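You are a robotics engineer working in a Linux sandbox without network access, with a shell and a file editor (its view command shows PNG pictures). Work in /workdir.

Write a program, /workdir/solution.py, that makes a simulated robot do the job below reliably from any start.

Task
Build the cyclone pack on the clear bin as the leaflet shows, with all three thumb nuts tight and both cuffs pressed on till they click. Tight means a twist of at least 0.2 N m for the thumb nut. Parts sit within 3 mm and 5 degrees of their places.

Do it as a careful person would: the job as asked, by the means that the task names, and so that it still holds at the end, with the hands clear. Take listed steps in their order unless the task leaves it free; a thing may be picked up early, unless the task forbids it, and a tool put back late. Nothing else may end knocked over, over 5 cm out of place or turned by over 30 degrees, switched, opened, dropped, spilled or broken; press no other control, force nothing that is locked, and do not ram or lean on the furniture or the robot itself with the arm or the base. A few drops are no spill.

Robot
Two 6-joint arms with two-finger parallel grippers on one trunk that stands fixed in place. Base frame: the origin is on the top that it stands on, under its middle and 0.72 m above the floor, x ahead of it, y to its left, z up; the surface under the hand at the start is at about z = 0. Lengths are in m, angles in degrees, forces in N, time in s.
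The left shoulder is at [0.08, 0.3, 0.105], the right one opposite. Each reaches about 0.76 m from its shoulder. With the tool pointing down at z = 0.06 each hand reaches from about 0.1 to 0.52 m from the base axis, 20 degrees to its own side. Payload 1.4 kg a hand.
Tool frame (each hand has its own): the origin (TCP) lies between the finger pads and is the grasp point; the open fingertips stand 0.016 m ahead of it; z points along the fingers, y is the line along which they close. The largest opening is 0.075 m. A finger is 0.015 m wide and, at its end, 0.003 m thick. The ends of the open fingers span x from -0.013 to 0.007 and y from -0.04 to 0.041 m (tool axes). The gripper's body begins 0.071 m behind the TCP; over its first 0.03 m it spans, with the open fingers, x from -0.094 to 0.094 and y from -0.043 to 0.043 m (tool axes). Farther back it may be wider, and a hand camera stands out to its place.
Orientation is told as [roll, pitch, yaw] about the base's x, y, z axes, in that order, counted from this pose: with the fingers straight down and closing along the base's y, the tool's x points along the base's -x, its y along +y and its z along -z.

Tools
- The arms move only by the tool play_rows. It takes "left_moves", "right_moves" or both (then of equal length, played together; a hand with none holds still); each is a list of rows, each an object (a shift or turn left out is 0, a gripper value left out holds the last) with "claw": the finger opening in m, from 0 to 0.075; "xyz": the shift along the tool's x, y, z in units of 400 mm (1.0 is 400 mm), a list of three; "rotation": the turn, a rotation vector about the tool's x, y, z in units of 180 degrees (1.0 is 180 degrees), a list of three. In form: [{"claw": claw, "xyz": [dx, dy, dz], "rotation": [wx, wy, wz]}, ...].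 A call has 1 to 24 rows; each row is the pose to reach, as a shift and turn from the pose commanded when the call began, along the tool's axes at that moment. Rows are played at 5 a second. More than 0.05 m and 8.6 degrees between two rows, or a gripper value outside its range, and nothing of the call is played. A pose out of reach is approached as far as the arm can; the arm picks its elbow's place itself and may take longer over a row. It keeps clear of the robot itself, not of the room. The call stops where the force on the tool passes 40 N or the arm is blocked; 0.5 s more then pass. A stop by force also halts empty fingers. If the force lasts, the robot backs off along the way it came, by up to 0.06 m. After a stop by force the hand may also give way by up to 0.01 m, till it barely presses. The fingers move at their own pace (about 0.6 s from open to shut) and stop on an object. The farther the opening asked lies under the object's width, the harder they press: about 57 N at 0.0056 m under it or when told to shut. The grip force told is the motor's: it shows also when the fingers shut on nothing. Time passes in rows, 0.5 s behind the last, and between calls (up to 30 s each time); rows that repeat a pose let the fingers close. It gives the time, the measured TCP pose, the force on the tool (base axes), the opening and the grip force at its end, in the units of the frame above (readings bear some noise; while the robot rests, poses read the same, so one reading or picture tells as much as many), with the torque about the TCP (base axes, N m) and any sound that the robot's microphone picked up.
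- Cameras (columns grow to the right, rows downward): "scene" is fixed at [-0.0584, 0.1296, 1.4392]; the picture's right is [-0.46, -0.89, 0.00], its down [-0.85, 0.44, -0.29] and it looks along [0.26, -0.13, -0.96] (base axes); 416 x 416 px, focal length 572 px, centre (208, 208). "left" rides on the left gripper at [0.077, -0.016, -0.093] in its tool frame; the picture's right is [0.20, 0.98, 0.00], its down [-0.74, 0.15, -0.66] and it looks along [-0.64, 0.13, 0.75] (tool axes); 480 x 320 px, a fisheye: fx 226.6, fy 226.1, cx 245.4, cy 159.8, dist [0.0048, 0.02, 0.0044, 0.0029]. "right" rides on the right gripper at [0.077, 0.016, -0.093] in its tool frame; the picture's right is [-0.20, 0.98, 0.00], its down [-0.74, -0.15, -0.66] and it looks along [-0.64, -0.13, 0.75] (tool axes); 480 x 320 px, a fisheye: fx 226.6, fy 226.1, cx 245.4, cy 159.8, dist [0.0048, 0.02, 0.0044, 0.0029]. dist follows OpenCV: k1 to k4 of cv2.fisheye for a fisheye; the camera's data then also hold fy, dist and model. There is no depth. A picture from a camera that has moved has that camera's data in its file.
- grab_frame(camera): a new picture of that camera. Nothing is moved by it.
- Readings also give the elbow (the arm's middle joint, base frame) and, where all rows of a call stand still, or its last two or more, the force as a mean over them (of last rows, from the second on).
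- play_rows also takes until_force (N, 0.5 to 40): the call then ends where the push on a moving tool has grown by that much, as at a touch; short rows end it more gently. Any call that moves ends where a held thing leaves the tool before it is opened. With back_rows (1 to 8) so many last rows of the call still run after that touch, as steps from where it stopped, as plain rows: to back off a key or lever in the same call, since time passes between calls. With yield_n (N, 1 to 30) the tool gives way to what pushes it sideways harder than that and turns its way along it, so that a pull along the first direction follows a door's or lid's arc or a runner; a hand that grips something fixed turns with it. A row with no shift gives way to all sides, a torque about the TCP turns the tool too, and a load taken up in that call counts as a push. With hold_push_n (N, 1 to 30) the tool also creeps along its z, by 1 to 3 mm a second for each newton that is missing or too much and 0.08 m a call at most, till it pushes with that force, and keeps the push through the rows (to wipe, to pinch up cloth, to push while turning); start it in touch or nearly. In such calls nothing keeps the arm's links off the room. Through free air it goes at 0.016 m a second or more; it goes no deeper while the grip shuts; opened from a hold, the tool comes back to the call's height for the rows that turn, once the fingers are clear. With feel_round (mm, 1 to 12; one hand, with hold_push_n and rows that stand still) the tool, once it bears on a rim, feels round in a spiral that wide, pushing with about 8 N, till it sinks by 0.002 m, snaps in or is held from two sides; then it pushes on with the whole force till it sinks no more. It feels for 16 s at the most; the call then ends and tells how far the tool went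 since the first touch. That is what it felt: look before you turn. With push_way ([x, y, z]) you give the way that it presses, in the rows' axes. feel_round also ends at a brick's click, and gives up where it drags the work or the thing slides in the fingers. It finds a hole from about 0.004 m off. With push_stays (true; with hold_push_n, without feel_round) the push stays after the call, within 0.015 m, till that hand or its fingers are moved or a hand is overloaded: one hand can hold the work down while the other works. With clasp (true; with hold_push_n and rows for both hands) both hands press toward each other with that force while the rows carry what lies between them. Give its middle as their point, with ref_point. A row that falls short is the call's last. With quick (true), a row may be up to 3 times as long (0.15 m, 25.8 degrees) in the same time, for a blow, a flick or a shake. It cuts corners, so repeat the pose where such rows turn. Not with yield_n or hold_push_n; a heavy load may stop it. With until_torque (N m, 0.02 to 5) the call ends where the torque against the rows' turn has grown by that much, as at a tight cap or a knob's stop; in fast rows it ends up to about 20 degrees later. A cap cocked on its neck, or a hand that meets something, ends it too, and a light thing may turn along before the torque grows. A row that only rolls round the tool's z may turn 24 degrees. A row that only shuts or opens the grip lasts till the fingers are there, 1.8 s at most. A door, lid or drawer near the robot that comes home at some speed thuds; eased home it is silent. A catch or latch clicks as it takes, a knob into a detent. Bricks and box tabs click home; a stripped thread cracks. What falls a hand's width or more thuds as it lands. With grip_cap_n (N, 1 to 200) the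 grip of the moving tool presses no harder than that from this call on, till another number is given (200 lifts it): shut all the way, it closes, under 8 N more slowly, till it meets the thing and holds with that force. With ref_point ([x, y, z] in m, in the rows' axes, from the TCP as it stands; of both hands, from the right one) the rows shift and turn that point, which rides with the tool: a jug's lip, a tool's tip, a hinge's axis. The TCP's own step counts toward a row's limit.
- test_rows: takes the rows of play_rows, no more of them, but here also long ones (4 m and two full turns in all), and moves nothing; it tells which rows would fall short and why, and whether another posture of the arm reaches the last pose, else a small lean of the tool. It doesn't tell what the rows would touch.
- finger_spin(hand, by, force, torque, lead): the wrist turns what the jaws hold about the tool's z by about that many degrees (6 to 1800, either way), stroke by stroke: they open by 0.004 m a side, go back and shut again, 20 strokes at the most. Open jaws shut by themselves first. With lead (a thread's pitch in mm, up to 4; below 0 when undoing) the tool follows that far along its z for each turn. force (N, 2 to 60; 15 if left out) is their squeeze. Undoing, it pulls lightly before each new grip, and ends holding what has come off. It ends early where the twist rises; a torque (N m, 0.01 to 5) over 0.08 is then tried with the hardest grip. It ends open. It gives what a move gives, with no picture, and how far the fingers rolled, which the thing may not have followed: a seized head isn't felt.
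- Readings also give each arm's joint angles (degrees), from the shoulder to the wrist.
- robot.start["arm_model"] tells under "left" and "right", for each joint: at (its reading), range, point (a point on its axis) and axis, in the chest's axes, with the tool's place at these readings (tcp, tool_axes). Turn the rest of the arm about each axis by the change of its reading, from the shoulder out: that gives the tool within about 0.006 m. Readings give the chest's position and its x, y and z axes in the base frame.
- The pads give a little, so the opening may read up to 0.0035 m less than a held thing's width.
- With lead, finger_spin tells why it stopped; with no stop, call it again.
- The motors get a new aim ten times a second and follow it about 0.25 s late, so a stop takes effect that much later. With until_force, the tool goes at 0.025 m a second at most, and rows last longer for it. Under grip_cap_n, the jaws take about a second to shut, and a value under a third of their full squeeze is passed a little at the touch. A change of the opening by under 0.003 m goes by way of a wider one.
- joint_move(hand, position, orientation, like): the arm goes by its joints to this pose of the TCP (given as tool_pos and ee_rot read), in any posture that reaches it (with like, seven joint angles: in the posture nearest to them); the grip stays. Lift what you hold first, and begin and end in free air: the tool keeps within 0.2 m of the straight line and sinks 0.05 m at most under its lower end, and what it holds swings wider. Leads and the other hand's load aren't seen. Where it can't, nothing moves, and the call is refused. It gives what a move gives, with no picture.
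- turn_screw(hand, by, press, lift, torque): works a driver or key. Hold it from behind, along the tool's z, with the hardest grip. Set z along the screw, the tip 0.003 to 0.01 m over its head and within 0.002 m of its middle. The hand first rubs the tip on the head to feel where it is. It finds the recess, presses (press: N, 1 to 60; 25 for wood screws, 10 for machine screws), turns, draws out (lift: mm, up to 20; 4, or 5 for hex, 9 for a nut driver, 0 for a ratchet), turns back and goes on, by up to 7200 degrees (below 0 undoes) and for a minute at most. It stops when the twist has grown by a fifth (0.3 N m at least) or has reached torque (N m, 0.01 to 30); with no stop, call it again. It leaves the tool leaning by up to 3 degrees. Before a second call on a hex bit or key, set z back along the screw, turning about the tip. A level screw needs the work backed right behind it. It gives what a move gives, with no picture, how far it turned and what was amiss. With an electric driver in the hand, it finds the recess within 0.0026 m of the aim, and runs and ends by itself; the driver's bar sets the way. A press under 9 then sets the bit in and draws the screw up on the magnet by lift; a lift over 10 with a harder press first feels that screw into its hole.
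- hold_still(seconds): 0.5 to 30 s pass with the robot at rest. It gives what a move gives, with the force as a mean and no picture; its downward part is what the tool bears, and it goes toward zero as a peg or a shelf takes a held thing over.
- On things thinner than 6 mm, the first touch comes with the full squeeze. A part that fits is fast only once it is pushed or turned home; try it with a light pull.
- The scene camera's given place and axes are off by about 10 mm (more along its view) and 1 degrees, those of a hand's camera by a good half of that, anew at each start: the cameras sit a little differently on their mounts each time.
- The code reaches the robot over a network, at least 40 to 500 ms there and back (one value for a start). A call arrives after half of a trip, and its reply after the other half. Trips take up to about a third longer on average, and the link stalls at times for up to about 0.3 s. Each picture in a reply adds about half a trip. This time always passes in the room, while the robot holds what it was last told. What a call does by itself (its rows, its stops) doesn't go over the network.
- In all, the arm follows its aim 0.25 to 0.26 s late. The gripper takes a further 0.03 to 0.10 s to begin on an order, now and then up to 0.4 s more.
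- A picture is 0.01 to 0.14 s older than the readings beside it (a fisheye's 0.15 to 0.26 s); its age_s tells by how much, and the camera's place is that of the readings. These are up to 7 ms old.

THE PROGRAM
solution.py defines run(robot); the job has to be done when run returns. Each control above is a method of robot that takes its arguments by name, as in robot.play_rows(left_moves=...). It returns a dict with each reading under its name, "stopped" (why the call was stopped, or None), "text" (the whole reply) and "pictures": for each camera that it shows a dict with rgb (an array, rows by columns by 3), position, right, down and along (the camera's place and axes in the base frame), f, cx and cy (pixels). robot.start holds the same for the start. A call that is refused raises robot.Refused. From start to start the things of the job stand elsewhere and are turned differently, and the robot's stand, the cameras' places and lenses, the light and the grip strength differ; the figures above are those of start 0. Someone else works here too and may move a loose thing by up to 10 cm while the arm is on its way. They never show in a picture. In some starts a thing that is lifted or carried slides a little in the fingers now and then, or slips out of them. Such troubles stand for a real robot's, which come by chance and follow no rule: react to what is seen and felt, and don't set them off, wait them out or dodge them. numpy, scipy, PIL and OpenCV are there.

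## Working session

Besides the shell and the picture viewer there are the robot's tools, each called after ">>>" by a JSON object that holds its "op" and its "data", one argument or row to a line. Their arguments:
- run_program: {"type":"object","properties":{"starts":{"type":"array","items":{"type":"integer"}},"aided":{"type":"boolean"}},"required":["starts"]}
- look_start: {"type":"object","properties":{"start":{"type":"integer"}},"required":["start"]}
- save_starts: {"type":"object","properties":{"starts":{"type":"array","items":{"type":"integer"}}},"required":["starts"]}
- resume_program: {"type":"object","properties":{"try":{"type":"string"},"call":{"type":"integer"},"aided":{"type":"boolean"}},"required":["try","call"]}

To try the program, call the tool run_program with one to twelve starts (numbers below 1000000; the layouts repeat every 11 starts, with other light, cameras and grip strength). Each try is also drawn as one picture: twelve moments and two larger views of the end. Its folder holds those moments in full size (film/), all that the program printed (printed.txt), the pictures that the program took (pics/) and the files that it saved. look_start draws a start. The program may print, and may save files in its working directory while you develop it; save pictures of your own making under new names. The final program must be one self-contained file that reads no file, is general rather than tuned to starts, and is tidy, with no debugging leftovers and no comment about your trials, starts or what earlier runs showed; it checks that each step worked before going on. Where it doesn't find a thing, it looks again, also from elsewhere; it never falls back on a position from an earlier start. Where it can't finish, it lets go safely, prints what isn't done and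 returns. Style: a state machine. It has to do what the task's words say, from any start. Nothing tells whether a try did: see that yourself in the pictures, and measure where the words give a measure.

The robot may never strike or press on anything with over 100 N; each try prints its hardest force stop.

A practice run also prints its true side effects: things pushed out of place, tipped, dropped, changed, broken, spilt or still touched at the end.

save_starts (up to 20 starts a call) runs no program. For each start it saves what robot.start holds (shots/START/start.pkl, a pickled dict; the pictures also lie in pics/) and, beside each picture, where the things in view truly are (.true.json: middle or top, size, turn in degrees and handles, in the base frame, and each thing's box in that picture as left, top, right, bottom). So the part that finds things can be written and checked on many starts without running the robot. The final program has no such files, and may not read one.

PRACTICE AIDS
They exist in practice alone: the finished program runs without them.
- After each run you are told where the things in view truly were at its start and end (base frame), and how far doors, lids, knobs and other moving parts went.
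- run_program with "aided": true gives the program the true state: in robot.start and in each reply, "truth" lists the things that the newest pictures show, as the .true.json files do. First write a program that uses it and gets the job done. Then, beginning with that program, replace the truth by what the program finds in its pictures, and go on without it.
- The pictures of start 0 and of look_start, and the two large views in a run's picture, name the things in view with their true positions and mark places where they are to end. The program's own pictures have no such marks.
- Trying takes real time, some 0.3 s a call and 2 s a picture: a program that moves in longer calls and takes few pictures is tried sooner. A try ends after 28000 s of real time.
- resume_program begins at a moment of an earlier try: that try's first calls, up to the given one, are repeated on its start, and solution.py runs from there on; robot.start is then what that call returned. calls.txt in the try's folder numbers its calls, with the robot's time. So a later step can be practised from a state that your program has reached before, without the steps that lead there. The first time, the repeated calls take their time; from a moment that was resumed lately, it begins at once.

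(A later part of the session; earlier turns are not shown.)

```bash
cd /workdir; sed -n 1,330p src/g_job.py
```

```text
# ---------------------------------------------------------------- the job

OPEN = 0.075
THREAD_PITCH = 1.0 * MM
TIGHT_TWIST = 0.45
MOST_SETBACKS = 16
CUFFS = (INLET_CUFF, OUTLET_CUFF)
FEELING_STEPS = [(0, 0), (0, 0), (1.4, 0), (-1.4, 0), (0, 1.3), (0, -1.3), (2.8, 0), (-2.8, 0)]


class Job:
    """The state machine. Each state is a method that returns the next state."""

    def __init__(self, robot):
        self.rig, self.room = Rig(robot), Room()
        self.arms = list(self.rig.arms.values())
        self.todo = [(kind, spot) for kind, spots in LEAFLET_STEPS for spot in spots]
        self.setbacks, self.searches = 0, 0
        self.views, self.clues, self.bad_poses, self.nuts_to_check, self.sample_view = [], [], [], [], {}
        self.arm = self.thing = self.spot = self.transfer = self.seat = self.swing = None
        self.gripped = self.held = None

    def run(self):
        state, refusals = self.survey, 0
        while state and refusals <= 2 * MOST_SETBACKS:
            try:
                state = state()
            except self.rig.robot.Refused as refusal:
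                refusals += 1
                for arm in self.arms:
                    arm.in_step = False
                state = self.setback(f"the robot refused a move ({refusal})", self.resume)
        if self.todo:
            print("Not done: " + ", ".join(kind.name for kind, _ in self.todo) + ".")
        else:
            print("The cyclone pack is built.")

    # ------------------------------------------------------------ helpers

    def setback(self, text, state):
        """Goes on with state, unless the present step has gone wrong too often."""
        print(f"Setback: {text}.")
        self.setbacks += 1
        if self.setbacks <= MOST_SETBACKS:
            return state
        return self.finish if self.held is None else self.put_back

    def resume(self):
        """Takes the work up again after a step that was broken off."""
        if self.held is not None:
            return self.put_back
        if self.thing and self.thing.fitted and (self.thing.kind, self.spot) in self.todo:
            return self.verify
        return self.choose if self.sample_view else self.survey

    def obstacles(self, arm, but=None):
        return np.vstack([self.room.obstacles(but), arm.other().bulk(PARK)])

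    def seat_of(self, kind, spot):
        return self.room.of(BIN)[0].T @ pose([spot[0] * MM, spot[1] * MM, kind.seat])

    def park(self, arm):
        return np.abs(arm.q - PARK).max() < 0.1 or self.go(arm, PARK)

    def go(self, arm, q, claw=None, then=()):
        """Takes the arm to the joint angles q, if the way is free and the robot could go on to then."""
        if q is not PARK and not self.park(arm.other()):
            return False
        carrying = arm is self.arm and self.held is not None
        body = hand_spheres(arm.hand, max(arm.opening, claw or 0))
        if carrying:
            body = np.vstack([body, balls(apply(self.held, self.thing.kind.skin))])
        obstacles = self.obstacles(arm, self.thing if carrying else None)
        for via, least in [([], 5 * MM), ([SURVEY[15]], 5 * MM)] + [([], 1.5 * MM)] * carrying:
            legs = [plan_route(arm, a, b, body, obstacles, least) for a, b in zip([arm.q, *via], [*via, q])]
            if all(legs) and arm.allows([*sum(legs, []), *then], claw):
                return arm.travel(sum(legs, []), claw, 0.7 if carrying else 1.0)
        return False

    def pack_shift(self, view, bodies):
        """How the pack lies in this view against where it is expected."""
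        pack = [(thing.kind.shape, thing.T) for thing in self.room.things
                if thing is not self.thing and (thing.fitted or thing.kind is BIN)]
        middle = shifted(self.room.of(BIN)[0].T, UP * 0.12)
        return fit_shapes(pack, [view], [MM, MM, 0.5 * MM, 0.002, 0.002, 0.003], middle, bodies).T

    def check_held(self):
        """Looks how the part sits in the fingers, and whether it has slid or turned in them; returns the view."""
        view, kind, others = self.arm.look(), self.thing.kind, self.room.bodies(self.thing)
        T, across = view.tool @ self.gripped, view.tool[:3, 1]
        ahead = np.cross(across, UP) / norm(across[:2])
        frame = pose(apply(view.tool, PAD), np.c_[ahead, across, np.cross(ahead, across)])
        body, spins = [(kind.shape, T)], np.linspace(-0.21, 0.21, 7) if kind.period else []
        fit = slid = fit_shapes(body, [view], [0.7 * MM, 0.3 * MM, 0.7 * MM, 0.006, 0.03, 0.02], frame, others)
        if fit.count < 20:
            return view
        drops, pitches = -MM * np.array([0, 3, 6, 10]), (-0.2, -0.1, 0.1, 0.2)
        for axis, steps in ((2, drops), (5, spins), (4, pitches), (5, spins[2:5])):
            fits = [fit_shapes(body, [view], [3 * MM, 0.3 * MM, 6 * MM, 0.01, 0.1, 0.1], frame, others, 6,
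                               slid.step + step * np.eye(6)[axis]) for step in steps]
            slid = max([slid, *fits], key=lambda each: each.quality * (each.count > 0.7 * fit.count))
        if slid.quality > max(0.36, fit.quality + 0.1 if kind.period else max(1.6 * fit.quality, fit.quality + 0.17)):
            self.held = self.gripped = inverse(view.tool) @ slid.T @ T
        elif fit.quality > 0.2:
            self.held = inverse(view.tool) @ at_height(fit.T @ T, T[2, 3])
        return view

    def height(self):
        """How far the held part is above the pose where it is to go."""
        return (self.arm.pose() @ self.held)[2, 3] - self.seat[2, 3]

    def lose(self, thing, where):
        """Forgets a thing's pose, to search for it round where."""
        self.room.things.remove(thing)
        thing.fitted = False
        self.clues.append(where)
        self.views, self.searches = [], 0

    def clicked(self):
        news = [sound for sound in self.rig.sounds if "snap" in sound or "pop" in sound]
        return bool(news) and news[-1].rfind("snap") > news[-1].rfind("pop")

    # ------------------------------------------------------------ finding things

    def survey(self):
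        """Looks over the table with both hands, calibrates the arms and finds the things."""
        for arm in self.arms:
            self.views.append(arm.look())
            arm.travel([PARK], OPEN)
        for arm in self.arms:
            for q in SURVEY:
                arm.travel([q])
                self.views.append(arm.look())
            arm.travel([PARK])
        mounts = {}
        for arm in self.arms:
            own = [view for view in self.views if view.hand == arm.hand]
            mounts[arm.hand], self.sample_view[arm] = gauge_mount(own), own[-1]
        if None in mounts.values():
            return self.setback("the fingers do not show clearly", self.survey)
        adjustment = Adjustment(self.views, mounts)
        if not adjustment.match_features():
            return self.setback("the views do not fit together", self.survey)
        for arm in self.arms:
            arm.chain.white = table_colour([view for view in self.views if view.hand == arm.hand])
        for reach in (4, 3):
            if self.room.missing():
                self.room.take_stock(self.views)
            adjustment.match_things(self.room.things, reach)
        for thing in self.room.things:
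            thing.T[2, 3] = 0
        self.room.height_doubt = 0.4 * MM
        self.room.add_leaflet(adjustment.sure_spots())
        return self.search if self.room.missing() else self.choose

    def search(self):
        """Looks for what is missing: first round where it last was, then where the table has been seen least."""
        points, bodies = self.room.free_points(), self.room.bodies()
        need = np.prod([np.ones(len(points))] + [1 - 0.5 * sight_of(view, points, bodies) for view in self.views], 0)
        arms = self.arms
        if self.clues and self.searches < 2:
            away = np.min([np.linalg.norm(points[:, :2] - clue[:2], axis=1) for clue in self.clues], 0)
            need *= away < (0.13, 0.25)[self.searches]
            arms = [arm for arm in arms if any(clue[1] * SIDE[arm.hand] >= 0 for clue in self.clues)]
        self.searches += 1
        fresh = []
        for arm in arms:
            for q in plan_looks(arm, self.sample_view[arm], points, need, self.room, 6, self.searches):
                if self.go(arm, q, OPEN):
                    fresh.append(arm.look())
        self.views += fresh
        before = self.room.loose()
        self.room.take_stock(fresh, fallen_too=True)
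        self.clues += [thing.T[:3, 3] for thing in before if thing not in self.room.things]
        if self.room.missing() and self.searches < 4:
            return self.search
        self.clues = []
        return self.choose

    # ------------------------------------------------------------ moving a part

    def choose(self):
        """Picks the part, the hand and the grip for the leaflet's next step."""
        if self.nuts_to_check:
            self.thing, self.spot = self.nuts_to_check.pop(), None
            return self.reach_nut
        if not self.todo:
            return self.finish
        kind = self.todo[0][0]
        things = [thing for thing in self.room.loose() if thing.kind is kind]
        if not things or not self.room.of(BIN):
            self.views, self.searches = [], 2
            self.setbacks += 4
            return self.setback(f"the {BIN.name if things else kind.name} is not to be seen", self.search)
        spots = [spot for each, spot in self.todo if each is kind]
        places = [self.places_for(things[0], self.seat_of(kind, spot), rise_for(kind)) for spot in spots]
        picks = [self.picks_for(thing) for thing in things]
        ways = [[pair_up(thing, pick, place) for place in places] for thing, pick in zip(things, picks)]
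        costs = np.array([[found[0].cost if found else 20.0 for found in row] for row in ways])
        pairs = sorted(zip(*linear_sum_assignment(costs)), key=lambda pair: costs[pair] + 10 * (costs[pair] > 3.5)
                       - 2 * (ways[pair[0]][pair[1]][0].place.cost if costs[pair] < 3.5 else 0))
        for i, j in pairs:
            self.spot = None
            relays = self.relays(things[i], picks[i], places[j]) if costs[i, j] > 3.5 else []
            if relays and relays[0].cost + 1 < costs[i, j] and self.approach(relays):
                return self.pick
            self.spot = spots[j]
            if self.approach(ways[i][j]):
                return self.pick
        self.spot = None
        for i, j in pairs:
            if self.approach(self.relays(things[i], picks[i], places[j])) or self.approach(self.clearings(things[i])):
                return self.pick
        for thing in things:
            self.lose(thing, thing.T[:3, 3])
        self.setbacks += 4
        return self.setback(f"there is no way to bring the {kind.name} to its place", self.search)

    def picks_for(self, thing):
        return {arm: plan_picks(arm, thing, self.obstacles(arm, thing)) for arm in self.arms}

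    def places_for(self, thing, goal, rise, picks=None):
        """The ways to set a thing down at goal, with any upright grip or with the tilts of these picks."""
        tilts = {arm: {tilt for tilt, _ in picks[arm]} if picks else TILTS for arm in self.arms}
        return {arm: plan_places(arm, thing.kind, goal, rise, self.obstacles(arm, thing), tilts[arm])
                for arm in self.arms}

    def free_spots(self, thing, but=None):
        """Poses of free spots of the table, the roomiest and nearest to the thing first."""
        spots = [pose([x, y, 0]) for x in np.arange(0.16, 0.52, 0.04) for y in np.arange(-0.32, 0.33, 0.04)]
        spaces = [min(0.045, self.room.space_for(thing.kind, spot, but)) for spot in spots]
        ranks = [norm(spot[:3, 3] - thing.T[:3, 3]) - 10 * space for spot, space in zip(spots, spaces)]
        return [spots[k] for k in np.argsort(ranks) if spaces[k] > 0.012]

    def relays(self, thing, picks, places=None):
        """Transfers to free spots of the table; their cost includes that of going on from there to the places."""
        if not any(picks.values()):
            return []
        if not thing.upright():
            return self.standings(thing, picks) or self.layings(thing, picks)
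        found = []
        for count, goal in enumerate(self.free_spots(thing)[:40]):
            if len(found) >= 6 and count >= 8:
                break
            transfers = pair_up(thing, picks, self.places_for(thing, goal, 0.03, picks))[:2]
            if transfers:
                there = Thing(thing.kind, goal)
                again = {arm: plan_picks(arm, there, self.obstacles(arm, thing)) for arm in self.arms}
                found += with_onward(transfers, pair_up(there, again, places or again))
        return sorted(found, key=lambda transfer: transfer.cost)

    def standings(self, thing, picks, enough=8):
        """Transfers that stand a fallen part up on a free spot."""
        kind, found = thing.kind, []
        picks = {arm: {key: pick for key, pick in picks[arm].items() if abs(key[0]) < 60 + kind.sway()} for arm in picks}
        rests = [np.eye(4)] + [pose(R=yaw_turn(yaw)) @ kind.leaning(kind.sway()) for yaw in range(0, 360, 20)]
        for spot in self.free_spots(thing)[::2] if any(picks.values()) else []:
            transfers = [transfer for rest in rests
                         for transfer in pair_up(thing, picks, self.places_for(thing, spot @ rest, 0.03, picks))]
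            found += sorted(transfers, key=lambda transfer: transfer.cost)[:2]
            if len(found) >= enough:
                break
        return sorted(found, key=lambda transfer: transfer.cost)

    def layings(self, thing, picks):
        """Transfers that lay a fallen part down in such a way that it can then be stood up."""
        kind, found = thing.kind, []
        steep = kind.leaning(max(kind.lying, min(lean_of(thing.T), 107)))
        for spot in self.free_spots(thing)[::3]:
            for yaw in range(0, 360, 30):
                there = Thing(kind, spot @ pose(R=yaw_turn(yaw)) @ kind.leaning(kind.lying))
                if self.room.space_for(kind, there.T) > 0.015:
                    places = self.places_for(thing, spot @ pose(R=yaw_turn(yaw)) @ steep, 0.03, picks)
                    transfers = pair_up(thing, picks, places)[:1]
                    if transfers:
                        again = {arm: plan_picks(arm, there, self.obstacles(arm, thing)) for arm in self.arms}
                        found += with_onward(transfers, self.standings(there, again, 1))
            if len(found) >= 5:
                break
        return sorted(found, key=lambda transfer: transfer.cost)

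    def clearings(self, thing):
        """Transfers that take one of a thing's near neighbours out of the way."""
        gaps = {other: clearance(balls(apply(thing.T, thing.kind.skin)), other.bulk())
                for other in self.room.loose() if other is not thing}
        for other in sorted(gaps, key=gaps.get):
            found = self.relays(other, self.picks_for(other)) if gaps[other] < 0.05 else []
            if found:
                return found
        return []

    def approach(self, transfers):
        """Brings a hand over the part for the first of the transfers that it can get to."""
        def went_wrong(transfer):
            return sum(norm(gap(T, reach.T) * [1, 1, 1, 0.06, 0.06, 0.06]) < 0.02
                       for T in self.bad_poses for reach in (transfer.pick, transfer.place))

        for self.transfer in sorted(transfers, key=went_wrong)[:12]:
            self.arm, self.thing, pick = self.transfer.arm, self.transfer.thing, self.transfer.pick
            deeper = self.arm.chain.solve(shifted(pick.T, -5 * MM * UP), 0.0)
            if self.go(self.arm, pick.path[0], pick.opening, [pick.path[1] if deeper is None else deeper]):
                return True
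        return False

    def pick(self):
        """Checks that the part and its neighbours are still in their places, grips it and lifts it."""
        arm, thing, pick = self.arm, self.thing, self.transfer.pick
        view = arm.look()
        T, quality = self.room.fit(thing.kind, thing.T, [view], thing, 3 * MM, 6)
        gone = self.room.doubtful(view, thing) if self.setbacks < 3 else []
        if quality is not None and quality < 0.25:
            gone.append(thing)
            self.bad_poses.append(pick.T)
        if gone:
            for each in gone:
                self.lose(each, each.T[:3, 3])
            return self.setback(f"the {gone[-1].kind.name} is not where it was", self.search)
        thing.T, moved = T, norm(T[:3, 3] - thing.T[:3, 3])
        if moved > min(3 + self.setbacks, 6) * MM:
            return self.setback(f"the {thing.kind.name} has shifted", self.choose)
        goal = thing.T @ self.transfer.grasp
        arm.glide(shifted(goal, UP * 8 * MM), 0.008)
        if not arm.stopped:
            arm.glide(goal, 0.002)
        if not arm.stopped and (arm.settle(goal, (0.9 * MM, 1.4 * MM, 0.02), 3)
                                or arm.settle(goal, (2 * MM, 2.5 * MM, 0.03), 6)):
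            arm.grip(0.0)
        if not arm.holds(thing.kind) or (thing.middle()[2] > 0.05 and arm.is_held_down()):
```

```bash
cd /workdir; sed -n 330,630p src/g_job.py
```

```text
        if not arm.holds(thing.kind) or (thing.middle()[2] > 0.05 and arm.is_held_down()):
            arm.grip(pick.opening)
            arm.rise_to(shifted(goal, UP * pick.rise))
            self.bad_poses.append(pick.T)
            self.lose(thing, thing.T[:3, 3])
            return self.setback(f"the fingers did not get hold of the {thing.kind.name}", self.search)
        self.gripped = inverse(arm.pose()) @ thing.T
        self.gripped[1, 3] -= apply(self.gripped, UP * (thing.kind.tips + 8 * MM))[1]
        self.held = self.gripped
        if pick.aside.any():
            arm.glide(shifted(goal, pick.aside + UP * 4 * MM), 0.003)
            arm.settle(shifted(goal, pick.aside + UP * 4 * MM), (1.2 * MM, 3 * MM, 0.05), 2)
        if arm.holds(thing.kind):
            arm.glide(shifted(goal, pick.aside + UP * (pick.rise + 3 * MM)), 0.006)
        return self.carry

    def carry(self):
        """Takes the part to just above its place."""
        if self.arm.holds(self.thing.kind):
            self.check_held()
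            if self.bring_to(self.transfer):
                return self.insert if self.spot else self.set_down
        if not self.arm.holds(self.thing.kind):
            return self.dropped
        return self.setback(f"the way is barred for the {self.thing.kind.name}", self.put_back)

    def bring_to(self, transfer):
        """Moves the held part over the transfer's goal; returns whether it got there."""
        arm, place = self.arm, transfer.place
        self.transfer, self.seat = transfer, transfer.goal
        tops = [arm.chain.solve(shifted(transfer.goal, UP * place.rise) @ inverse(self.held), 1.0), place.path[0]]
        return any(top is not None and arm.holds(self.thing.kind) and self.go(arm, top) for top in tops)

    def put_back(self):
        """Takes a part that cannot be fitted with this grip to a free spot of the table."""
        arm, thing, old = self.arm, self.thing, self.transfer
        if norm((arm.pose() @ self.held)[:2, 3] - old.goal[:2, 3]) < 0.01:
            if self.spot and arm.is_held_down():
                return self.release
            arm.rise_to(shifted(old.goal, UP * old.place.rise) @ inverse(self.held))
        self.bad_poses.append(old.place.T)
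        self.spot = None
        picks = {arm: {(old.tilt, old.bearing): old.pick}, arm.other(): {}}
        rests = [np.eye(4)] if thing.upright() else [
            pose(R=yaw_turn(yaw)) @ thing.kind.leaning(lean_of(thing.T)) for yaw in range(0, 360, 30)]
        for spot, rest in itertools.product(self.free_spots(thing, thing)[:30], rests):
            for transfer in pair_up(thing, picks, self.places_for(thing, spot @ rest, 0.03, picks)):
                if self.bring_to(transfer):
                    return self.set_down
            if not arm.holds(thing.kind):
                return self.dropped
        arm.shift(-UP * (arm.pose() @ self.held)[2, 3], 0.005, until_force=10)
        arm.grip(old.pick.opening)
        return self.dropped

    def dropped(self):
        """The part has left the fingers, perhaps into its place."""
        arm, thing = self.arm, self.thing
        where, self.held = (arm.pose() @ self.held)[:3, 3], None
        text = f"the {thing.kind.name} slipped out of the fingers"
        if self.spot and norm(where[:2] - self.transfer.goal[:2, 3]) < 0.012:
            arm.rise_to(shifted(self.transfer.place.T, UP * self.transfer.place.rise))
            thing.T, thing.fitted = self.transfer.goal, True
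            return self.setback(text, self.verify)
        arm.rise_to(shifted(arm.pose(), UP * 0.03))
        self.lose(thing, where)
        return self.setback(text, self.search)

    def set_down(self):
        """Sets the part on the table, to be gripped anew."""
        arm, thing = self.arm, self.thing
        above = shifted(self.seat, UP * 6 * MM)
        arm.glide(above @ inverse(self.held), 0.006)
        if arm.holds(thing.kind):
            self.check_held()
            arm.settle(above @ inverse(self.held), (2 * MM, 2.5 * MM, 0.01))
            self.lower(self.seat)
        if not arm.holds(thing.kind):
            return self.dropped
        had_fallen = not thing.upright()
        thing.T = shifted(self.seat, ((arm.pose() @ self.held)[:3, 3] - self.seat[:3, 3]) * [1, 1, 0])
        arm.grip(self.transfer.place.opening)
        self.held = None
        arm.rise_to(shifted(arm.pose(), UP * max(0.03, self.transfer.pick.rise)))
        if had_fallen:
            self.lose(thing, thing.T[:3, 3])
        return self.setback(f"the {thing.kind.name} needs a new grip", self.search if had_fallen else self.choose)

    def insert(self):
        """Lines the part up over its guides and lowers it; where it sticks, tries again a little aside."""
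        arm, kind = self.arm, self.thing.kind
        hover, seated = kind.entry - kind.seat + 5 * MM, kind.proud + (2.2 if kind is NUT else 3) * MM
        across = arm.pose()[:3, 1] * [1, 1, 0]
        self.rig.sounds.clear()
        for ahead, aside in FEELING_STEPS:
            if self.height() > hover + 12 * MM:
                self.check_held()
            if not hover - 3 * MM < self.height() < hover + 8 * MM:
                arm.glide(shifted(self.seat, UP * hover) @ inverse(self.held), 0.006)
            if not arm.holds(kind):
                return self.dropped
            view = self.check_held()
            seen = self.pack_shift(view, [(kind.shape, view.tool @ self.held)]) @ self.transfer.goal
            self.seat = at_height(seen, self.transfer.goal[2, 3])
            aim = shifted(self.seat, (ahead * np.cross(across, UP) + aside * across) * MM)
            arm.settle(shifted(aim, UP * hover) @ inverse(self.held), (0.5 * MM, 2.5 * MM, 0.007), 5)
            lowest = self.lower(aim)
            if arm.holds(kind) and seated < lowest < kind.entry - kind.seat - 3 * MM:
                arm.press(10)
                lowest = self.height() + MM
                arm.press(0)
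            if not arm.holds(kind):
                return self.dropped
            if lowest < seated or arm.is_held_down():
                return self.click if kind in CUFFS else self.release
            print(f"The {kind.name} sticks {lowest / MM:.0f} mm above its seat.")
            hover = min(hover + 2 * MM, lowest + 7 * MM)
        self.setbacks += 2
        return self.setback(f"the {kind.name} does not go in", self.put_back)

    def lower(self, aim):
        """Lowers the held part towards the pose aim until it rests, and leaves it unloaded; returns its height."""
        arm, stalls = self.arm, 0
        while stalls < 2 and arm.holds(self.thing.kind) and self.height() > -6 * MM:
            before = self.height()
            step = 0.5 * gap(arm.pose(), aim @ inverse(self.held)) * (not stalls)
            step[2] = -4 * MM if stalls else -np.clip(before + 3 * MM, 5 * MM, 7 * MM)
            arm.play(arm.line(step, 0.003))
            stalls = stalls + 1 if before - self.height() < -0.3 * step[2] else 0
        lowest = self.height()
        arm.ease()
        return lowest

    def click(self):
        """Presses a cuff on until it is heard to snap."""
        for force in (6, 12, 18, 25, 32):
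            if not self.clicked() and self.arm.holds(self.thing.kind):
                self.arm.press(force)
        self.arm.press(0)
        if self.clicked():
            return self.release
        if not self.arm.holds(self.thing.kind):
            return self.dropped
        return self.setback(f"the {self.thing.kind.name} does not click",
                            self.put_back if self.setbacks % 3 == 2 else self.insert)

    def release(self):
        """Lets go of the seated part."""
        self.arm.grip(self.transfer.place.opening)
        self.held = None
        self.thing.T, self.thing.fitted = self.transfer.goal, True
        self.arm.rise_to(shifted(self.arm.pose(), UP * self.transfer.place.rise))
        return self.verify

    def sighting(self, view):
        """The pose in which a view shows the part that was fitted last, and how surely (None: it cannot tell)."""
        kind, others = self.thing.kind, self.room.bodies(self.thing)
        shift = self.pack_shift(view, [(kind.shape, self.thing.T)])
        T = shift @ self.thing.T
        fit = max((fit_shapes([(kind.shape, T)], [view], [MM, MM, 3 * MM, 0.03, 0.03, 0.02], T, others,
                              start=[0, 0, z, 0, 0, 0]) for z in {0, kind.proud}), key=lambda fit: fit.quality)
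        sureness = fit.quality + 0.1 * has_colour(kind, fit.T @ T, [view], others)
        return inverse(shift) @ fit.T @ T, sureness if fit.count > 18 else None

    def verify(self):
        """Checks that the part has stayed in its place, from more sides if one view leaves a doubt."""
        arm, thing, kind = self.arm, self.thing, self.thing.kind

        def is_low(T):
            return T[2, 3] - kind.seat - kind.proud < 3 * MM and lean_of(T) < 4.5

        T, sureness = self.sighting(arm.look())
        if (sureness or 0) < 0.42 or not is_low(T):
            top = apply(thing.T, [UP * kind.height])
            looks = plan_looks(arm, self.sample_view[arm], top, np.ones(1), self.room, 3, self.setbacks, thing)
            found = [self.sighting(arm.look()) for q in looks if self.go(arm, q, OPEN)]
            found = sorted([pair for pair in found if pair[1] is not None], key=lambda pair: pair[1])
            T, sureness = found[len(found) // 2] if found else (T, sureness)
        if sureness is not None and sureness < 0.37:
            self.lose(thing, thing.T[:3, 3])
            return self.setback(f"the {kind.name} is not in its place", self.search)
        if not is_low(T) or (kind in CUFFS and not self.clicked()):
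            thing.T, thing.fitted = pose(T[:3, 3], thing.T[:3, :3]), False
            return self.setback(f"the {kind.name} does not sit right", self.choose)
        return self.reach_nut if kind is NUT else self.tick_off

    def tick_off(self):
        """Ends a step; when the last nut is tight, the others are to be tried once more."""
        print(f"Done: {self.thing.kind.name}.")
        self.todo.remove((self.thing.kind, self.spot))
        self.setbacks, self.bad_poses = 0, []
        if self.thing.kind is NUT and self.todo[0][0] is not NUT:
            self.nuts_to_check = [nut for nut in self.room.of(NUT) if nut is not self.thing]
        return self.choose

    # ------------------------------------------------------------ the thumb nuts

    def nut_pose(self, heading):
        """The tool's pose for a grip on the nut that is being turned."""
        return pose(self.seat[:3, 3] + UP * MM) @ grasp_pose(NUT, heading, self.swing.tilt)

    def sweep(self, start, end, row, drop=0.0, **options):
        """Turns the hand about the nut's axis."""
        chain = self.arm.chain
        path = [chain.solve(shifted(self.nut_pose(heading), -UP * drop), -1.0)
                for heading in np.linspace(start, end, 2 + int(abs(end - start) / row))[1:]]
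        commands = [chain.forward(q) for q in path if q is not None]
        self.arm.play(commands + commands[-1:], **options)

    def grip_nut(self):
        """Brings the hand down round the nut, at the start of its swing, and shuts it."""
        goal = self.nut_pose(self.swing.start)
        self.arm.get_in_step()
        if norm(gap(self.arm.pose(), goal)[:3]) > 6 * MM:
            self.arm.glide(goal, 0.004)
        self.arm.settle(goal, (1.5 * MM, 1.5 * MM, 0.05), 3)
        self.arm.grip(0.0)
        return self.arm.holds(NUT)

    def leave_nut(self):
        self.arm.grip(self.swing.reach.opening)
        self.arm.shift(UP * self.swing.reach.rise, 0.008)

    def reach_nut(self):
        """Brings the hand that has the widest swing over the nut."""
        centre = self.thing.T[:3, 3]
        swings = [swing for arm in self.arms for swing in plan_swings(arm, centre, self.obstacles(arm, self.thing))]
        for self.swing in sorted(swings, key=lambda swing: -swing.worth):
            self.arm, reach = self.swing.arm, self.swing.reach
            if self.go(self.arm, reach.path[0], reach.opening, reach.path[1:]):
                return self.screw if self.spot else self.tighten
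        self.setbacks += 4
        return self.setback("no hand can get to the nut", self.verify)

    def screw(self):
        """Runs the nut down its stud, stroke by stroke, until the twist rises."""
        arm, nut, start, end = self.arm, self.thing, self.swing.start, self.swing.end
        foot = self.pack_shift(arm.look(), [(NUT.shape, nut.T)]) @ nut.T
        for _ in range(0, 10 * 360, start - end):
            self.seat = shifted(foot, UP * max(0.0, NUT.proud - THREAD_PITCH * nut.turned / 360))
            if not self.grip_nut():
                self.leave_nut()
                return self.setback("the fingers did not get hold of the nut on its stud", self.verify)
            fresh = nut.turned < 250
            self.sweep(start, end, 4 if fresh else 7.5, (5 if fresh else 1) * MM, until_torque=0.35)
            if arm.stopped:
                self.leave_nut()
                return self.tighten
            nut.turned += start - end
            arm.grip(self.swing.reach.opening)
            self.sweep(end, start, 7.5)
        self.leave_nut()
        nut.turned = 0
        self.setbacks += 3
        return self.setback("the nut turns without getting tight", self.verify)

    def tighten(self):
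        """Turns the nut on in small steps until its twist is well above what counts as tight."""
        arm, nut, start = self.arm, self.thing, self.swing.start
        if not self.go(arm, self.swing.reach.path[0]):
            return self.setback("the hand cannot get back to the nut", self.reach_nut)
        view = arm.look()
        self.seat = self.pack_shift(view, [(NUT.shape, nut.T)]) @ nut.T
        T, sureness = self.sighting(view)
        if (sureness or 0) > 0.42 and T[2, 3] > NUT.seat + 3 * MM and nut.turned < 4 * 360:
            return self.setback("the hand was stopped before the nut is down", self.screw)
        twist = 0.0
        for _ in range(3):
            if twist > TIGHT_TWIST or not self.grip_nut():
                break
            for heading in np.arange(start, start - 36, -3):
                self.sweep(heading, heading - 3, 2)
                twist = max(twist, arm.moment[2])
                if twist > TIGHT_TWIST:
                    break
            else:
                arm.grip(self.swing.reach.opening)
                self.sweep(start - 36, start, 7.5)
        self.leave_nut()
        if twist < 0.75 * TIGHT_TWIST:
            return self.setback("the nut is not tight yet", self.screw)
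        print(f"The nut took a twist of {twist:.2f} N m.")
        return self.tick_off if self.spot else self.choose

    # ------------------------------------------------------------ the end

    def finish(self):
        """Takes the hands away."""
        for arm in self.arms:
            self.park(arm)


def run(robot):
    Job(robot).run()
```

```bash
cd /workdir; cat src/d_search.py src/c_fit.py
```

```text
# ---------------------------------------------------------------- finding things

TABLE_LOW, TABLE_HIGH = np.array([-0.02, -0.42]), np.array([0.78, 0.42])


def table_colour(views):
    """The colour that the table has in these views of one camera."""
    points = np.array([(x, y, 0) for x in np.arange(0.05, 0.55, 0.02) for y in np.arange(-0.35, 0.35, 0.02)])
    colours = np.vstack([sample(view.rgb, view.project(points[view.shows(points)])) for view in views])
    light = colours.sum(1, dtype=float)
    low, high = np.percentile(light, [45, 75])
    return np.median(colours[(light >= low) & (light <= high)], axis=0)


def open_pixels(view, things):
    """Mask of the pixels that show neither the hand nor one of the things that hide what is behind them."""
    mask = view.free_pixels()
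    for thing in things:
        points = apply(inverse(view.T) @ thing.T, thing.kind.skin)
        outline = view.pixels_of(points[points[:, 2] > 0])
        if len(outline) and thing.kind is not BIN:
            cv2.fillConvexPoly(mask, cv2.convexHull(np.round(outline).astype(np.int32)), 0)
    return mask


class Overhead:
    """Views laid on level planes and averaged, so that what lies in a plane comes out sharp."""

    CELL, BLOCK = 1.5 * MM, 8

    def __init__(self, views, kinds, things):
        self.views, self.rings = views, {}
        self.blocks = np.ceil((TABLE_HIGH - TABLE_LOW) / self.CELL / self.BLOCK).astype(int)
        self.masks = [open_pixels(view, things) for view in views]
        keys = {self.key(r, z) for kind in kinds for _, _, r, z in kind.shape.circles}
        for height in {z for _, z in keys}:
            field = self.field(height)
            self.rings.update({(r, z): self.ring(r, field) for r, z in keys if z == height})

    @staticmethod
    def key(radius, z):
        return round(radius, 4), round(z / 0.002) * 0.002

    def picture(self, z, paint, blank, blank_weight):
        """The mean, on the plane z, of a blank and of what paint makes of the views' colours."""
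        steps = [(np.arange(-1, count + 1) + 0.5) * self.BLOCK - 0.5 for count in self.blocks]
        grid = np.dstack([*np.meshgrid(*steps, indexing="ij"), np.zeros(self.blocks + 2)]) * self.CELL
        grid += [*TABLE_LOW, z]
        total = np.zeros((*((self.blocks + 2) * self.BLOCK), len(blank) + 1), np.float32)
        for view, mask in zip(self.views, self.masks):
            pixels = view.project(grid)
            way = view.T[:3, 3] - grid
            distance = np.linalg.norm(way, axis=2)
            weight = np.clip(0.2 * way[..., 2] / distance ** 2 - 0.25, 0, 0.75) ** 2 * view.inside(pixels)
            weight[weight > 0] *= ~view.behind_other_arm(grid[weight > 0])
            if not weight.any():
                continue
            rows, columns = [slice(max(0, k.min() - 1), k.max() + 2) for k in np.nonzero(weight)]
            fine = cv2.resize(np.dstack([pixels, weight])[rows, columns].astype(np.float32), None,
                              fx=self.BLOCK, fy=self.BLOCK)
            image = np.dstack([paint(view.rgb / np.float32(view.chain.white)), mask]).astype(np.float32)
            layer = cv2.remap(image, fine[..., :2], None, cv2.INTER_LINEAR)
            weight = layer[..., -1] * fine[..., 2]
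            layer[..., -1] = 1
            total[rows.start * self.BLOCK:rows.stop * self.BLOCK,
                  columns.start * self.BLOCK:columns.stop * self.BLOCK] += layer * weight[..., None]
        total = total[self.BLOCK:-self.BLOCK, self.BLOCK:-self.BLOCK]
        return (total[..., :-1] + blank_weight * np.float32(blank)) / (total[..., -1:] + blank_weight)

    def field(self, z):
        """The direction of the plane's edges as cosine and sine of twice their angle, weak ones scaled down."""
        picture = np.log(self.picture(z, np.asarray, (1, 1, 1), 1e-4) + 0.15)
        a, b = cv2.Scharr(picture, -1, 0, 1) / 32, cv2.Scharr(picture, -1, 1, 0) / 32
        scale = (a * a + b * b).sum(2) + 0.03 ** 2
        return (a * a - b * b).sum(2) / scale, (2 * a * b).sum(2) / scale

    def ring(self, radius, field):
        """How well a circle about each cell lies on edges."""
        span = int(radius / self.CELL) + 2
        a, b = np.mgrid[-span:span + 1, -span:span + 1]
        near = np.maximum(0, 1 - np.abs(np.hypot(a, b) - radius / self.CELL))
        angle = 2 * np.arctan2(b, a)
        return sum(cv2.filter2D(part, -1, (wave(angle) * near / near.sum()).astype(np.float32),
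                                borderType=cv2.BORDER_CONSTANT) for part, wave in zip(field, (np.cos, np.sin)))

    def peaks(self, score):
        """The cells and points of the table where score is highest."""
        cells = np.argwhere(score == cv2.dilate(score, np.ones((11, 11), np.uint8)))
        cells = cells[np.argsort(-score[tuple(cells.T)])[:40]]
        return [(tuple(cell), [*(TABLE_LOW + cell * self.CELL), 0]) for cell in cells]

    def patches(self, kind):
        """Spots where the table shows most of a part's colour, shadows left aside."""
        def likeness(colours):
            light = np.log(colours.mean(2) + 0.15)
            busy = cv2.GaussianBlur(np.hypot(cv2.Scharr(light, -1, 1, 0), cv2.Scharr(light, -1, 0, 1)), (0, 0), 2) ** 2
            return np.exp(-colour_miss(kind, colours) ** 2) * busy / (busy + 0.4)

        like = self.picture(kind.width / 2, likeness, [0], 0.04)[..., 0]
        return [pose(point) for _, point in self.peaks(cv2.GaussianBlur(like, (0, 0), 0.35 * kind.width / self.CELL))]

    def guesses(self, kind):
        """The likeliest poses of a thing of this kind that stands on the table."""
        circles = kind.shape.circles
        weights = np.sqrt(circles[:, 2]) / np.sqrt(circles[:, 2]).sum()
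        maps = [self.rings[self.key(r, z)] * np.float32(weight) for (_, _, r, z), weight in zip(circles, weights)]
        best, yaws = np.full(maps[0].shape, -1.0, np.float32), np.zeros(maps[0].shape)
        for yaw in range(0, kind.period, 2) if kind.period else [0]:
            shifts = np.round(-circles[:, :3] @ yaw_turn(yaw)[:2].T / self.CELL).astype(int)
            score = sum(np.roll(one, shift, (0, 1)) for one, shift in zip(maps, shifts))
            yaws[score > best] = yaw
            best = np.maximum(best, score)
        return [pose(point, yaw_turn(yaws[cell])) for cell, point in self.peaks(best)]


def colour_miss(kind, colours):
    """How far colours, in shares of the table's, are from a part's; up to 1 passes."""
    miss = np.log((colours + 0.05) / (np.array(kind.colour) / 100 + 0.05))
    level = miss.mean(-1)
    return np.maximum(np.abs(level) / 0.7, np.linalg.norm(miss - level[..., None], axis=-1) / 0.38)


def has_colour(kind, T, views, bodies):
    """Whether the views show the part's colour where it would be."""
    if kind.colour is None:
        return True
    points = apply(T, [(x, y, kind.tips + 4 * MM) for x, y in ring(8, 0.4 * kind.width)])
    colours = np.vstack([sample(view.rgb, view.project(points[in_sight(view, points, bodies)])) / view.chain.white
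                         for view in views])
    return not len(colours) or colour_miss(kind, np.median(colours, axis=0)) < 1


def in_sight(view, points, bodies):
    shown = view.shows(points)
    shown[shown] = ~hidden_by(bodies, points[shown], view.T[:3, 3])
    return shown


TRUNK = blocks((0, 0, 0, 0.05, 0, 0.6))
ARM_BASES = blocks(*[(0.06, y, 0, *row) for y in (-0.3, 0.3) for row in ((0.034, 0, 0.06), (0.055, 0.06, 0.15))])
BEYOND_THE_TABLE = blocks((0.45, -0.62, 0, 0, 0, 0.1, 0.4, 0.2), (0.45, 0.64, 0, 0, 0, 0.06, 0.4, 0.2))


class Room:
    """What is known to be on the table."""

    def __init__(self):
        self.things, self.fixtures = [], np.vstack([TRUNK, ARM_BASES, BEYOND_THE_TABLE])
        self.height_doubt = 2 * MM

    def of(self, kind):
        return [thing for thing in self.things if thing.kind is kind]

    def loose(self):
        return [thing for thing in self.things if thing.kind.width and not thing.fitted]

    def missing(self):
        return [kind for kind, count in COUNTS.items() if len(self.of(kind)) < count]

    def bodies(self, but=None):
        return [(thing.kind.shape, thing.T) for thing in self.things if thing is not but]

    def obstacles(self, but=None):
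        return np.vstack([self.fixtures] + [thing.bulk() for thing in self.things if thing is not but])

    def space_for(self, kind, T, but=None):
        """The gap that would be left round a thing at T."""
        return clearance(balls(apply(T, kind.skin)), self.obstacles(but))

    def could_hold(self, kind, T, slack):
        """Whether a thing at T would be on the table and overlap no other by more than slack."""
        middle = apply(T, UP * kind.height / 2)
        apart = all(norm(thing.middle() - middle) > 0.4 * (thing.kind.width + kind.width) for thing in self.loose())
        return apart and 0.01 < middle[0] < (0.74 if lean_of(T) < 8 else 0.66) and self.space_for(kind, T) > -slack

    def free_points(self):
        """Points just above the table where a thing could be."""
        points = np.array([(x, y, 0.012) for x in np.arange(0.01, 0.73, 0.015) for y in np.arange(-0.39, 0.39, 0.015)])
        return points[distances(balls(points), self.obstacles()) > 5 * MM]

    def add_leaflet(self, spots):
        """Fits the leaning board with the leaflet to the spots that belong to no thing, and keeps clear of it."""
        spots = spots[(spots[:, 2] > 0.012) & (spots[:, 0] > 0.2) & (np.abs(spots) < [0.9, 0.42, 0.4]).all(1)]
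        spots = spots[distances(balls(spots), self.obstacles()) > 0.015]
        if len(spots) < 10:
            return
        terms, weights = np.c_[np.ones(len(spots)), spots[:, 1:]], np.ones(len(spots))
        for width in (30, 20, 10, 5, 5, 4):
            front, skew, lean = np.linalg.lstsq(terms * weights[:, None], spots[:, 0] * weights, rcond=None)[0]
            weights = 1 / (1 + ((spots[:, 0] - terms @ [front, skew, lean]) / (width * MM)) ** 2)
        low, high = spots[weights > 0.4].min(0), spots[weights > 0.4].max(0)
        y, half = (low[1] + high[1]) / 2, (high[1] - low[1]) / 2 + 0.04
        steps = [(front + skew * y + lean * z + 0.096, y, 0, 0, 0, z + 0.015, 0.1, half, -math.atan(skew))
                 for z in np.arange(0, high[2] + 0.03, 0.015)]
        self.fixtures = np.vstack([self.fixtures, blocks(*steps)])

    def fit(self, kind, T, views, but=None, spread=4 * MM, reach=4.0, most=8, least=0.25):
        """A thing's pose near T on the table, and how well the views bear it out.

        That is None if the views together show fewer edges than the share least of the thing's own.
        """
        middle, others = apply(T, UP * kind.height / 2), self.bodies(but)
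        views = [view for view in views if view.sees(middle, 0.5) and in_sight(view, middle[None], others)[0]]
        views = sorted(views, key=lambda view: norm(view.T[:3, 3] - middle))[:most]
        turning = 0.15 if 8 < lean_of(T) < 172 else 0.05 * bool(kind.period)
        fit = fit_shapes([(kind.shape, T)], views, [spread, spread, self.height_doubt, 0, 0, turning], pose(middle),
                         others, reach)
        if fit.count < least * len(kind.shape.edges(np.array([0.2, 0, 0.3]))[0]):
            return T, None
        return fit.T @ T, fit.quality * has_colour(kind, fit.T @ T, views, others)

    def doubtful(self, view, but):
        """The loose things that should show in the view and do not."""
        near = [thing for thing in self.loose() if thing is not but and view.sees(thing.T[:3, 3], 0.3)]
        qualities = [self.fit(thing.kind, thing.T, [view], thing, MM)[1] for thing in near]
        return [thing for thing, quality in zip(near, qualities) if quality is not None and quality < 0.12]

    def take_stock(self, views, fallen_too=False):
        """Forgets the loose things that are not in their places and searches for all that are missing."""
        for thing in self.loose():
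            quality = self.fit(thing.kind, thing.T, views, thing, MM)[1]
            if quality is not None and quality < 0.22:
                self.things.remove(thing)
        kinds = sorted(self.missing(), key=lambda kind: -kind.radius)
        overhead = Overhead(views, kinds, self.things)
        standing = [overhead.guesses(kind) for kind in kinds]
        overhead.rings.clear()
        for kind, guesses in zip(kinds, standing):
            wanted = COUNTS[kind] - len(self.of(kind))
            guesses = [T for T in guesses if self.could_hold(kind, T, 4 * MM)][:wanted + 4]
            if fallen_too and not kind.period:
                guesses += self.fallen_guesses(kind, overhead.patches(kind), wanted + 3, views)
            self.adopt(kind, guesses, views)
        for view in views:
            view.gradient = None

    def fallen_guesses(self, kind, patches, count, views):
        """The likeliest poses of a part that lies on its side or its head in one of the patches."""
        def refined(starts, *reaches):
            for reach in reaches:
                fits = [self.fit(kind, T, views, None, reach * MM, reach, 4) for T in starts]
                starts = [T for T, _ in sorted(fits, key=lambda fit: -(fit[1] or 0))]
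            return starts

        gaps = distances(balls([T[:3, 3] + UP * kind.width / 2 for T in patches]), self.obstacles())
        rests = [pose(R=yaw_turn(yaw)) @ kind.leaning(kind.lying) for yaw in range(0, 360, 20)]
        guesses = []
        for patch in [T for T, space in zip(patches, gaps) if space > 0.25 * kind.width][:count]:
            best = refined([patch @ rest for rest in rests], 9, 6)[:4]
            slid = [shifted(T, T[:3, 2] * [1, 1, 0] * share * kind.height) for T in best for share in (-0.2, 0.2)]
            guesses += refined(best + slid, 6)[:4]
            if kind not in (SHROUD, FILTER, SLEEVE):
                guesses += refined([patch @ kind.leaning(180)], 7)
        return guesses

    def adopt(self, kind, guesses, views):
        """Takes the guesses that the views bear out for things; in doubt a thing is not upside down."""
        fits = [self.fit(kind, T, views, least=1.0) for T in guesses]
        for T, quality in sorted(fits, key=lambda fit: 0.015 * (lean_of(fit[0]) > 172) - (fit[1] or 0)):
            if (quality or 0) > 0.3 and kind in self.missing() and self.could_hold(kind, T, 3 * MM):
                self.things.append(Thing(kind, T))


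# ---------------------------------------------------------------- shapes and their outlines

class Shape:
    """A rigid thing made of turned solids and boxes; measures are in mm.

    A solid is (x, y, profile). Its profile runs through points (r, z) with the material on the
    left; a third entry marks a rim that shows even where it is no outline. Holes (x, y, r) go
    through flat faces. A box is (low corner, high corner); the edges of the first one's top show.
    """

    def __init__(self, solids, holes=(), boxes=()):
        walls, rims, circles = [], [], []
        for x, y, profile in solids:
            normals = []
            for a, b in zip(profile, profile[1:]):
                length = math.hypot(b[0] - a[0], b[1] - a[1]) + 1e-9
                normals.append(((b[1] - a[1]) / length, (a[0] - b[0]) / length))
                walls.append((x, y, a[0], a[1], b[0], b[1]))
            for k, corner in enumerate(profile):
                closed = profile[0][:2] == profile[-1][:2]
                if corner[0] <= 0 or (closed and k == len(profile) - 1):
                    continue
                before = normals[k - 1] if k or closed else normals[0]
                after = normals[min(k, len(normals) - 1)]
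                shows = len(corner) > 2
                if not shows and before[0] * after[1] - before[1] * after[0] <= 0.01:
                    continue
                if max(before[1], after[1]) > 0.5:
                    circles.append((x, y, *corner[:2]))
                count = int(min(72, max(14, 2.2 * corner[0])))
                for angle in (np.arange(count) + 0.5) * 2 * math.pi / count:
                    c, s = math.cos(angle), math.sin(angle)
                    rims.append((x + corner[0] * c, y + corner[0] * s, corner[1], -s, c, 0,
                                 before[0] * c, before[0] * s, before[1],
                                 after[0] * c, after[0] * s, after[1], shows))
        for (x0, y0, _), (x1, y1, z) in boxes[:1]:
            rims += [(x, y, z, 1, 0, 0, *[0] * 6, 1) for x in np.arange(x0 + 2, x1, 4) for y in (y0, y1)]
            rims += [(x, y, z, 0, 1, 0, *[0] * 6, 1) for y in np.arange(y0 + 2, y1, 4) for x in (x0, x1)]
        self.boxes = np.array(boxes, float).reshape(-1, 2, 3) * MM
        rims = np.array(rims, float).reshape(-1, 13)
        self.rim_points, self.rim_ways = rims[:, :3] * MM, rims[:, 3:6]
        self.rim_faces, self.rim_shows = (rims[:, 6:9], rims[:, 9:12]), rims[:, 12] > 0
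        walls = np.array(walls, float).reshape(-1, 6) * MM
        flat = np.abs(walls[:, 5] - walls[:, 3]) < 1e-6
        self.flats, self.slopes = walls[flat], walls[~flat]
        self.holes = np.array(holes, float).reshape(-1, 3) * MM
        self.height = self.rim_points[:, 2].max()
        self.radius = np.linalg.norm(self.rim_points[:, :2], axis=1).max() + MM
        sides = []
        for x, y, r0, z0, r1, z1 in self.slopes[self.slopes[:, 5] > self.slopes[:, 3] + 4.5 * MM]:
            count = int((z1 - z0) / (2.2 * MM))
            for share in (np.arange(count) + 0.5) / count:
                sides.append((x, y, r0 + share * (r1 - r0), z0 + share * (z1 - z0), (r1 - r0) / (z1 - z0)))
        self.sides = np.array(sides).reshape(-1, 5)
        circles = np.array([c for c in circles if c[2] > 3.1]) * MM
        tops = np.c_[circles[:, 0] + 0.6 * circles[:, 2], circles[:, 1] + 0.8 * circles[:, 2], circles[:, 3]]
        self.circles = circles[~self.hides(tops, 100 * UP)]

    def edges(self, eye):
        """Points and directions of the edges that would show from eye if nothing hid them."""
        sight = eye - self.rim_points
        facing = [(sight * face).sum(1) for face in self.rim_faces]
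        keep = self.rim_shows | (facing[0] * facing[1] < 0)
        points, ways = [self.rim_points[keep]], [self.rim_ways[keep]]
        x, y, r, z, slope = self.sides.T
        cosine = (r + slope * (eye[2] - z)) / (np.hypot(eye[0] - x, eye[1] - y) + 1e-9)
        keep = np.abs(cosine) < 0.97
        for sign in (-1, 1):
            angle = np.arctan2(eye[1] - y, eye[0] - x) + sign * np.arccos(np.clip(cosine, -1, 1))
            c, s = np.cos(angle), np.sin(angle)
            points.append(np.c_[x + r * c, y + r * s, z][keep])
            ways.append(np.c_[slope * c, slope * s, np.ones_like(c)][keep])
        return np.concatenate(points), np.concatenate(ways)

    def hides(self, points, eye):
        """Whether the shape lies between each point and eye."""
        way = eye - points
        way /= np.linalg.norm(way, axis=1)[:, None]
        px, py, pz = points.T[:, :, None]
        dx, dy, dz = way.T[:, :, None]
        near = 0.6 * MM
        x, y, r0, z0, r1, _ = self.flats.T
        s = (z0 - pz) / np.where(np.abs(dz) < 1e-9, 1e-9, dz)
        X, Y = px + s * dx, py + s * dy
        r = np.hypot(X - x, Y - y)
        hit = (s > near) & ((r - r0) * (r - r1) < 0)
        if len(self.holes):
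            i, j = np.nonzero(hit)
            hx, hy, hr = self.holes.T
            hit[i, j] = ~(np.hypot(X[i, j, None] - hx, Y[i, j, None] - hy) < hr).any(1)
        hidden = hit.any(1)
        x, y, r0, z0, r1, z1 = self.slopes.T
        slope = (r1 - r0) / (z1 - z0)
        radius = r0 + slope * (pz - z0) - 0.05 * MM * np.sign(z1 - z0)
        a = dx * dx + dy * dy - (slope * dz) ** 2
        a = np.where(np.abs(a) < 1e-9, 1e-9, a)
        b = (px - x) * dx + (py - y) * dy - radius * slope * dz
        disc = b * b - a * ((px - x) ** 2 + (py - y) ** 2 - radius ** 2)
        root = np.sqrt(np.maximum(disc, 0))
        for s in ((-b - root) / a, (-b + root) / a):
            z = pz + s * dz
            hidden |= ((disc > 0) & (s > near) & ((z - z0) * (z - z1) < 0)).any(1)
        for box in self.boxes:
            s = (box[:, None] - points) / (way + 1e-12)
            hidden |= np.maximum(s.min(0).max(1), near) < s.max(0).min(1)
        return hidden


def hidden_by(bodies, points, eye):
    """Whether any of the bodies (shape, pose) lies between each point and eye."""
    hidden = np.zeros(len(points), bool)
    way = eye - points
    length = np.linalg.norm(way, axis=1)
    for shape, T in bodies:
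        offset = apply(T, [0, 0, shape.height / 2]) - points
        along = np.clip((offset * way).sum(1) / length ** 2, 0, 1)
        reach = math.hypot(shape.radius, shape.height / 2)
        rows = np.flatnonzero(~hidden & (np.linalg.norm(offset - along[:, None] * way, axis=1) < reach))
        if len(rows):
            back = inverse(T)
            hidden[rows] = shape.hides(apply(back, points[rows]), apply(back, eye))
    return hidden


def sample(image, pixels):
    """Bilinear samples of an image at an array of pixels."""
    pixels = np.asarray(pixels, np.float32)
    flat = pixels.reshape(-1, 2)
    if not len(flat):
        return np.zeros(pixels.shape[:-1] + image.shape[2:], image.dtype)
    padded = np.zeros((-(-len(flat) // 512) * 512, 2), np.float32)
    padded[:len(flat)] = flat
    values = cv2.remap(image, padded.reshape(-1, 512, 2), None, cv2.INTER_LINEAR)
    return values.reshape((-1,) + image.shape[2:])[:len(flat)].reshape(pixels.shape[:-1] + image.shape[2:])


class Trace:
    """The edges of a shape that show in one view, and the picture's edges beside them."""

    STEP = 0.5

    def __init__(self, view, shape, T, others=(), reach=4.0):
        self.view = view
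        eye = view.T[:3, 3]
        points, ways = shape.edges(apply(inverse(T), eye))
        pixels = view.project(apply(T, points))
        keep = np.flatnonzero(view.shows(apply(T, points)))
        keep = keep[~hidden_by([(shape, T), *others], apply(T, points[keep]), eye)]
        self.points, self.pixels = points[keep], pixels[keep]
        along = view.project(apply(T, self.points + 0.1 * MM * ways[keep])) - self.pixels
        along /= np.linalg.norm(along, axis=1)[:, None] + 1e-12
        self.normals = np.c_[-along[:, 1], along[:, 0]]
        self.offsets = np.arange(-reach - self.STEP, reach + self.STEP + 0.01, self.STEP)
        spots = self.pixels[:, None, :] + self.offsets[:, None] * self.normals[:, None, :]
        slopes = sample(view.slopes(), spots).reshape(len(keep), len(self.offsets), 2, 3) / 20
        across = np.linalg.norm(np.einsum("nkac,na->nkc", slopes, self.normals), axis=2)
        sideways = np.linalg.norm(np.einsum("nkac,na->nkc", slopes, along), axis=2)
        left, middle, right = across[:, :-2], across[:, 1:-1], across[:, 2:]
        peak = (middle > left) & (middle >= right) & (middle > 1.3 * sideways[:, 1:-1])
        peak &= view.inside(spots[:, 1:-1])
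        bend = np.minimum(left + right - 2 * middle, -1e-6)
        self.found = self.offsets[1:-1] + self.STEP * np.clip(0.5 * (left - right) / bend, -0.5, 0.5)
        strength = np.where(peak, middle, 0)
        self.trust = strength ** 2 / (strength ** 2 + 5.0 ** 2)
        self.trust *= np.sqrt(strength / (strength.max(1, keepdims=True, initial=0) + 1e-6))

    def moved(self, T):
        """How far each edge point has moved across its edge when the shape is at T."""
        return ((self.view.project(apply(T, self.points)) - self.pixels) * self.normals).sum(1)

    def match(self, moved, width):
        """Distance to the likeliest picture edge and the weight that it deserves."""
        miss = self.found - moved[:, None]
        weight = self.trust / (1 + (miss / width) ** 2) ** 2
        rows, best = np.arange(len(miss)), weight.argmax(1)
        return miss[rows, best], weight[rows, best]


class Fit:
    """Result of a fit: the motion, the share of edges found, their number and what stays unsure."""

    def __init__(self, T, quality, count, spread, step):
        self.T, self.quality, self.count, self.spread, self.step = T, quality, count, spread, step


def fit_shapes(bodies, views, spread, frame, others=(), reach=4.0, start=None):
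    """Finds the one motion that lays the bodies (shape, pose) on the edges in the views.

    spread tells how large it may be: three shifts and three turns in the axes of frame.
    The search begins at start. The result's T is the motion.
    """
    spread = np.maximum(np.array(spread, float), 1e-7)
    free = np.flatnonzero(spread > 1e-6)
    back = inverse(frame)

    def motion(x):
        return frame @ pose(x[:3], turn(x[3:])) @ back

    x = np.zeros(6) if start is None else np.array(start, float)
    quality, count, H = 0.0, 0, np.diag(spread[free] ** -2.0)
    for span, widths in ((reach, (0.7 * reach, 0.5 * reach, 0.35 * reach, 1.2)), (2.5, (1.2, 0.9, 0.7, 0.7))):
        moved = [(shape, motion(x) @ T) for shape, T in bodies]
        traces = [(Trace(view, shape, T, [*others, *moved[:k], *moved[k + 1:]], span), bodies[k][1])
                  for view in views for k, (shape, T) in enumerate(moved)]
        traces = [(trace, T) for trace, T in traces if len(trace.points) >= 6]
        if not traces:
            return Fit(motion(x), 0.0, 0, spread, x)
        count = sum(len(trace.points) for trace, _ in traces)
        J = np.stack([np.concatenate([trace.moved(motion(x + 1e-5 * np.eye(6)[k]) @ T) for trace, T in traces])
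                      for k in free], 1) * 1e5
        traces = [trace for trace, _ in traces]
        bounds = np.cumsum([len(trace.points) for trace in traces])[:-1]
        share = np.concatenate([np.full(len(t.points), min(1.0, 80 / len(t.points))) for t in traces])
        begun = x.copy()
        for width in np.repeat(widths, 2):
            shifts = np.split(J @ (x - begun)[free], bounds)
            miss, weight = map(np.concatenate, zip(*[t.match(m, width) for t, m in zip(traces, shifts)]))
            quality = float(weight.mean())
            weight = weight * share / max(0.6, 0.6 * width) ** 2
            H = J.T @ (J * weight[:, None]) + np.diag(spread[free] ** -2.0)
            x[free] += np.linalg.solve(H, J.T @ (weight * miss) - x[free] / spread[free] ** 2)
    left = np.zeros(6)
    left[free] = np.sqrt(np.diag(np.linalg.inv(H)))
    return Fit(motion(x), quality, count, left, x)
```

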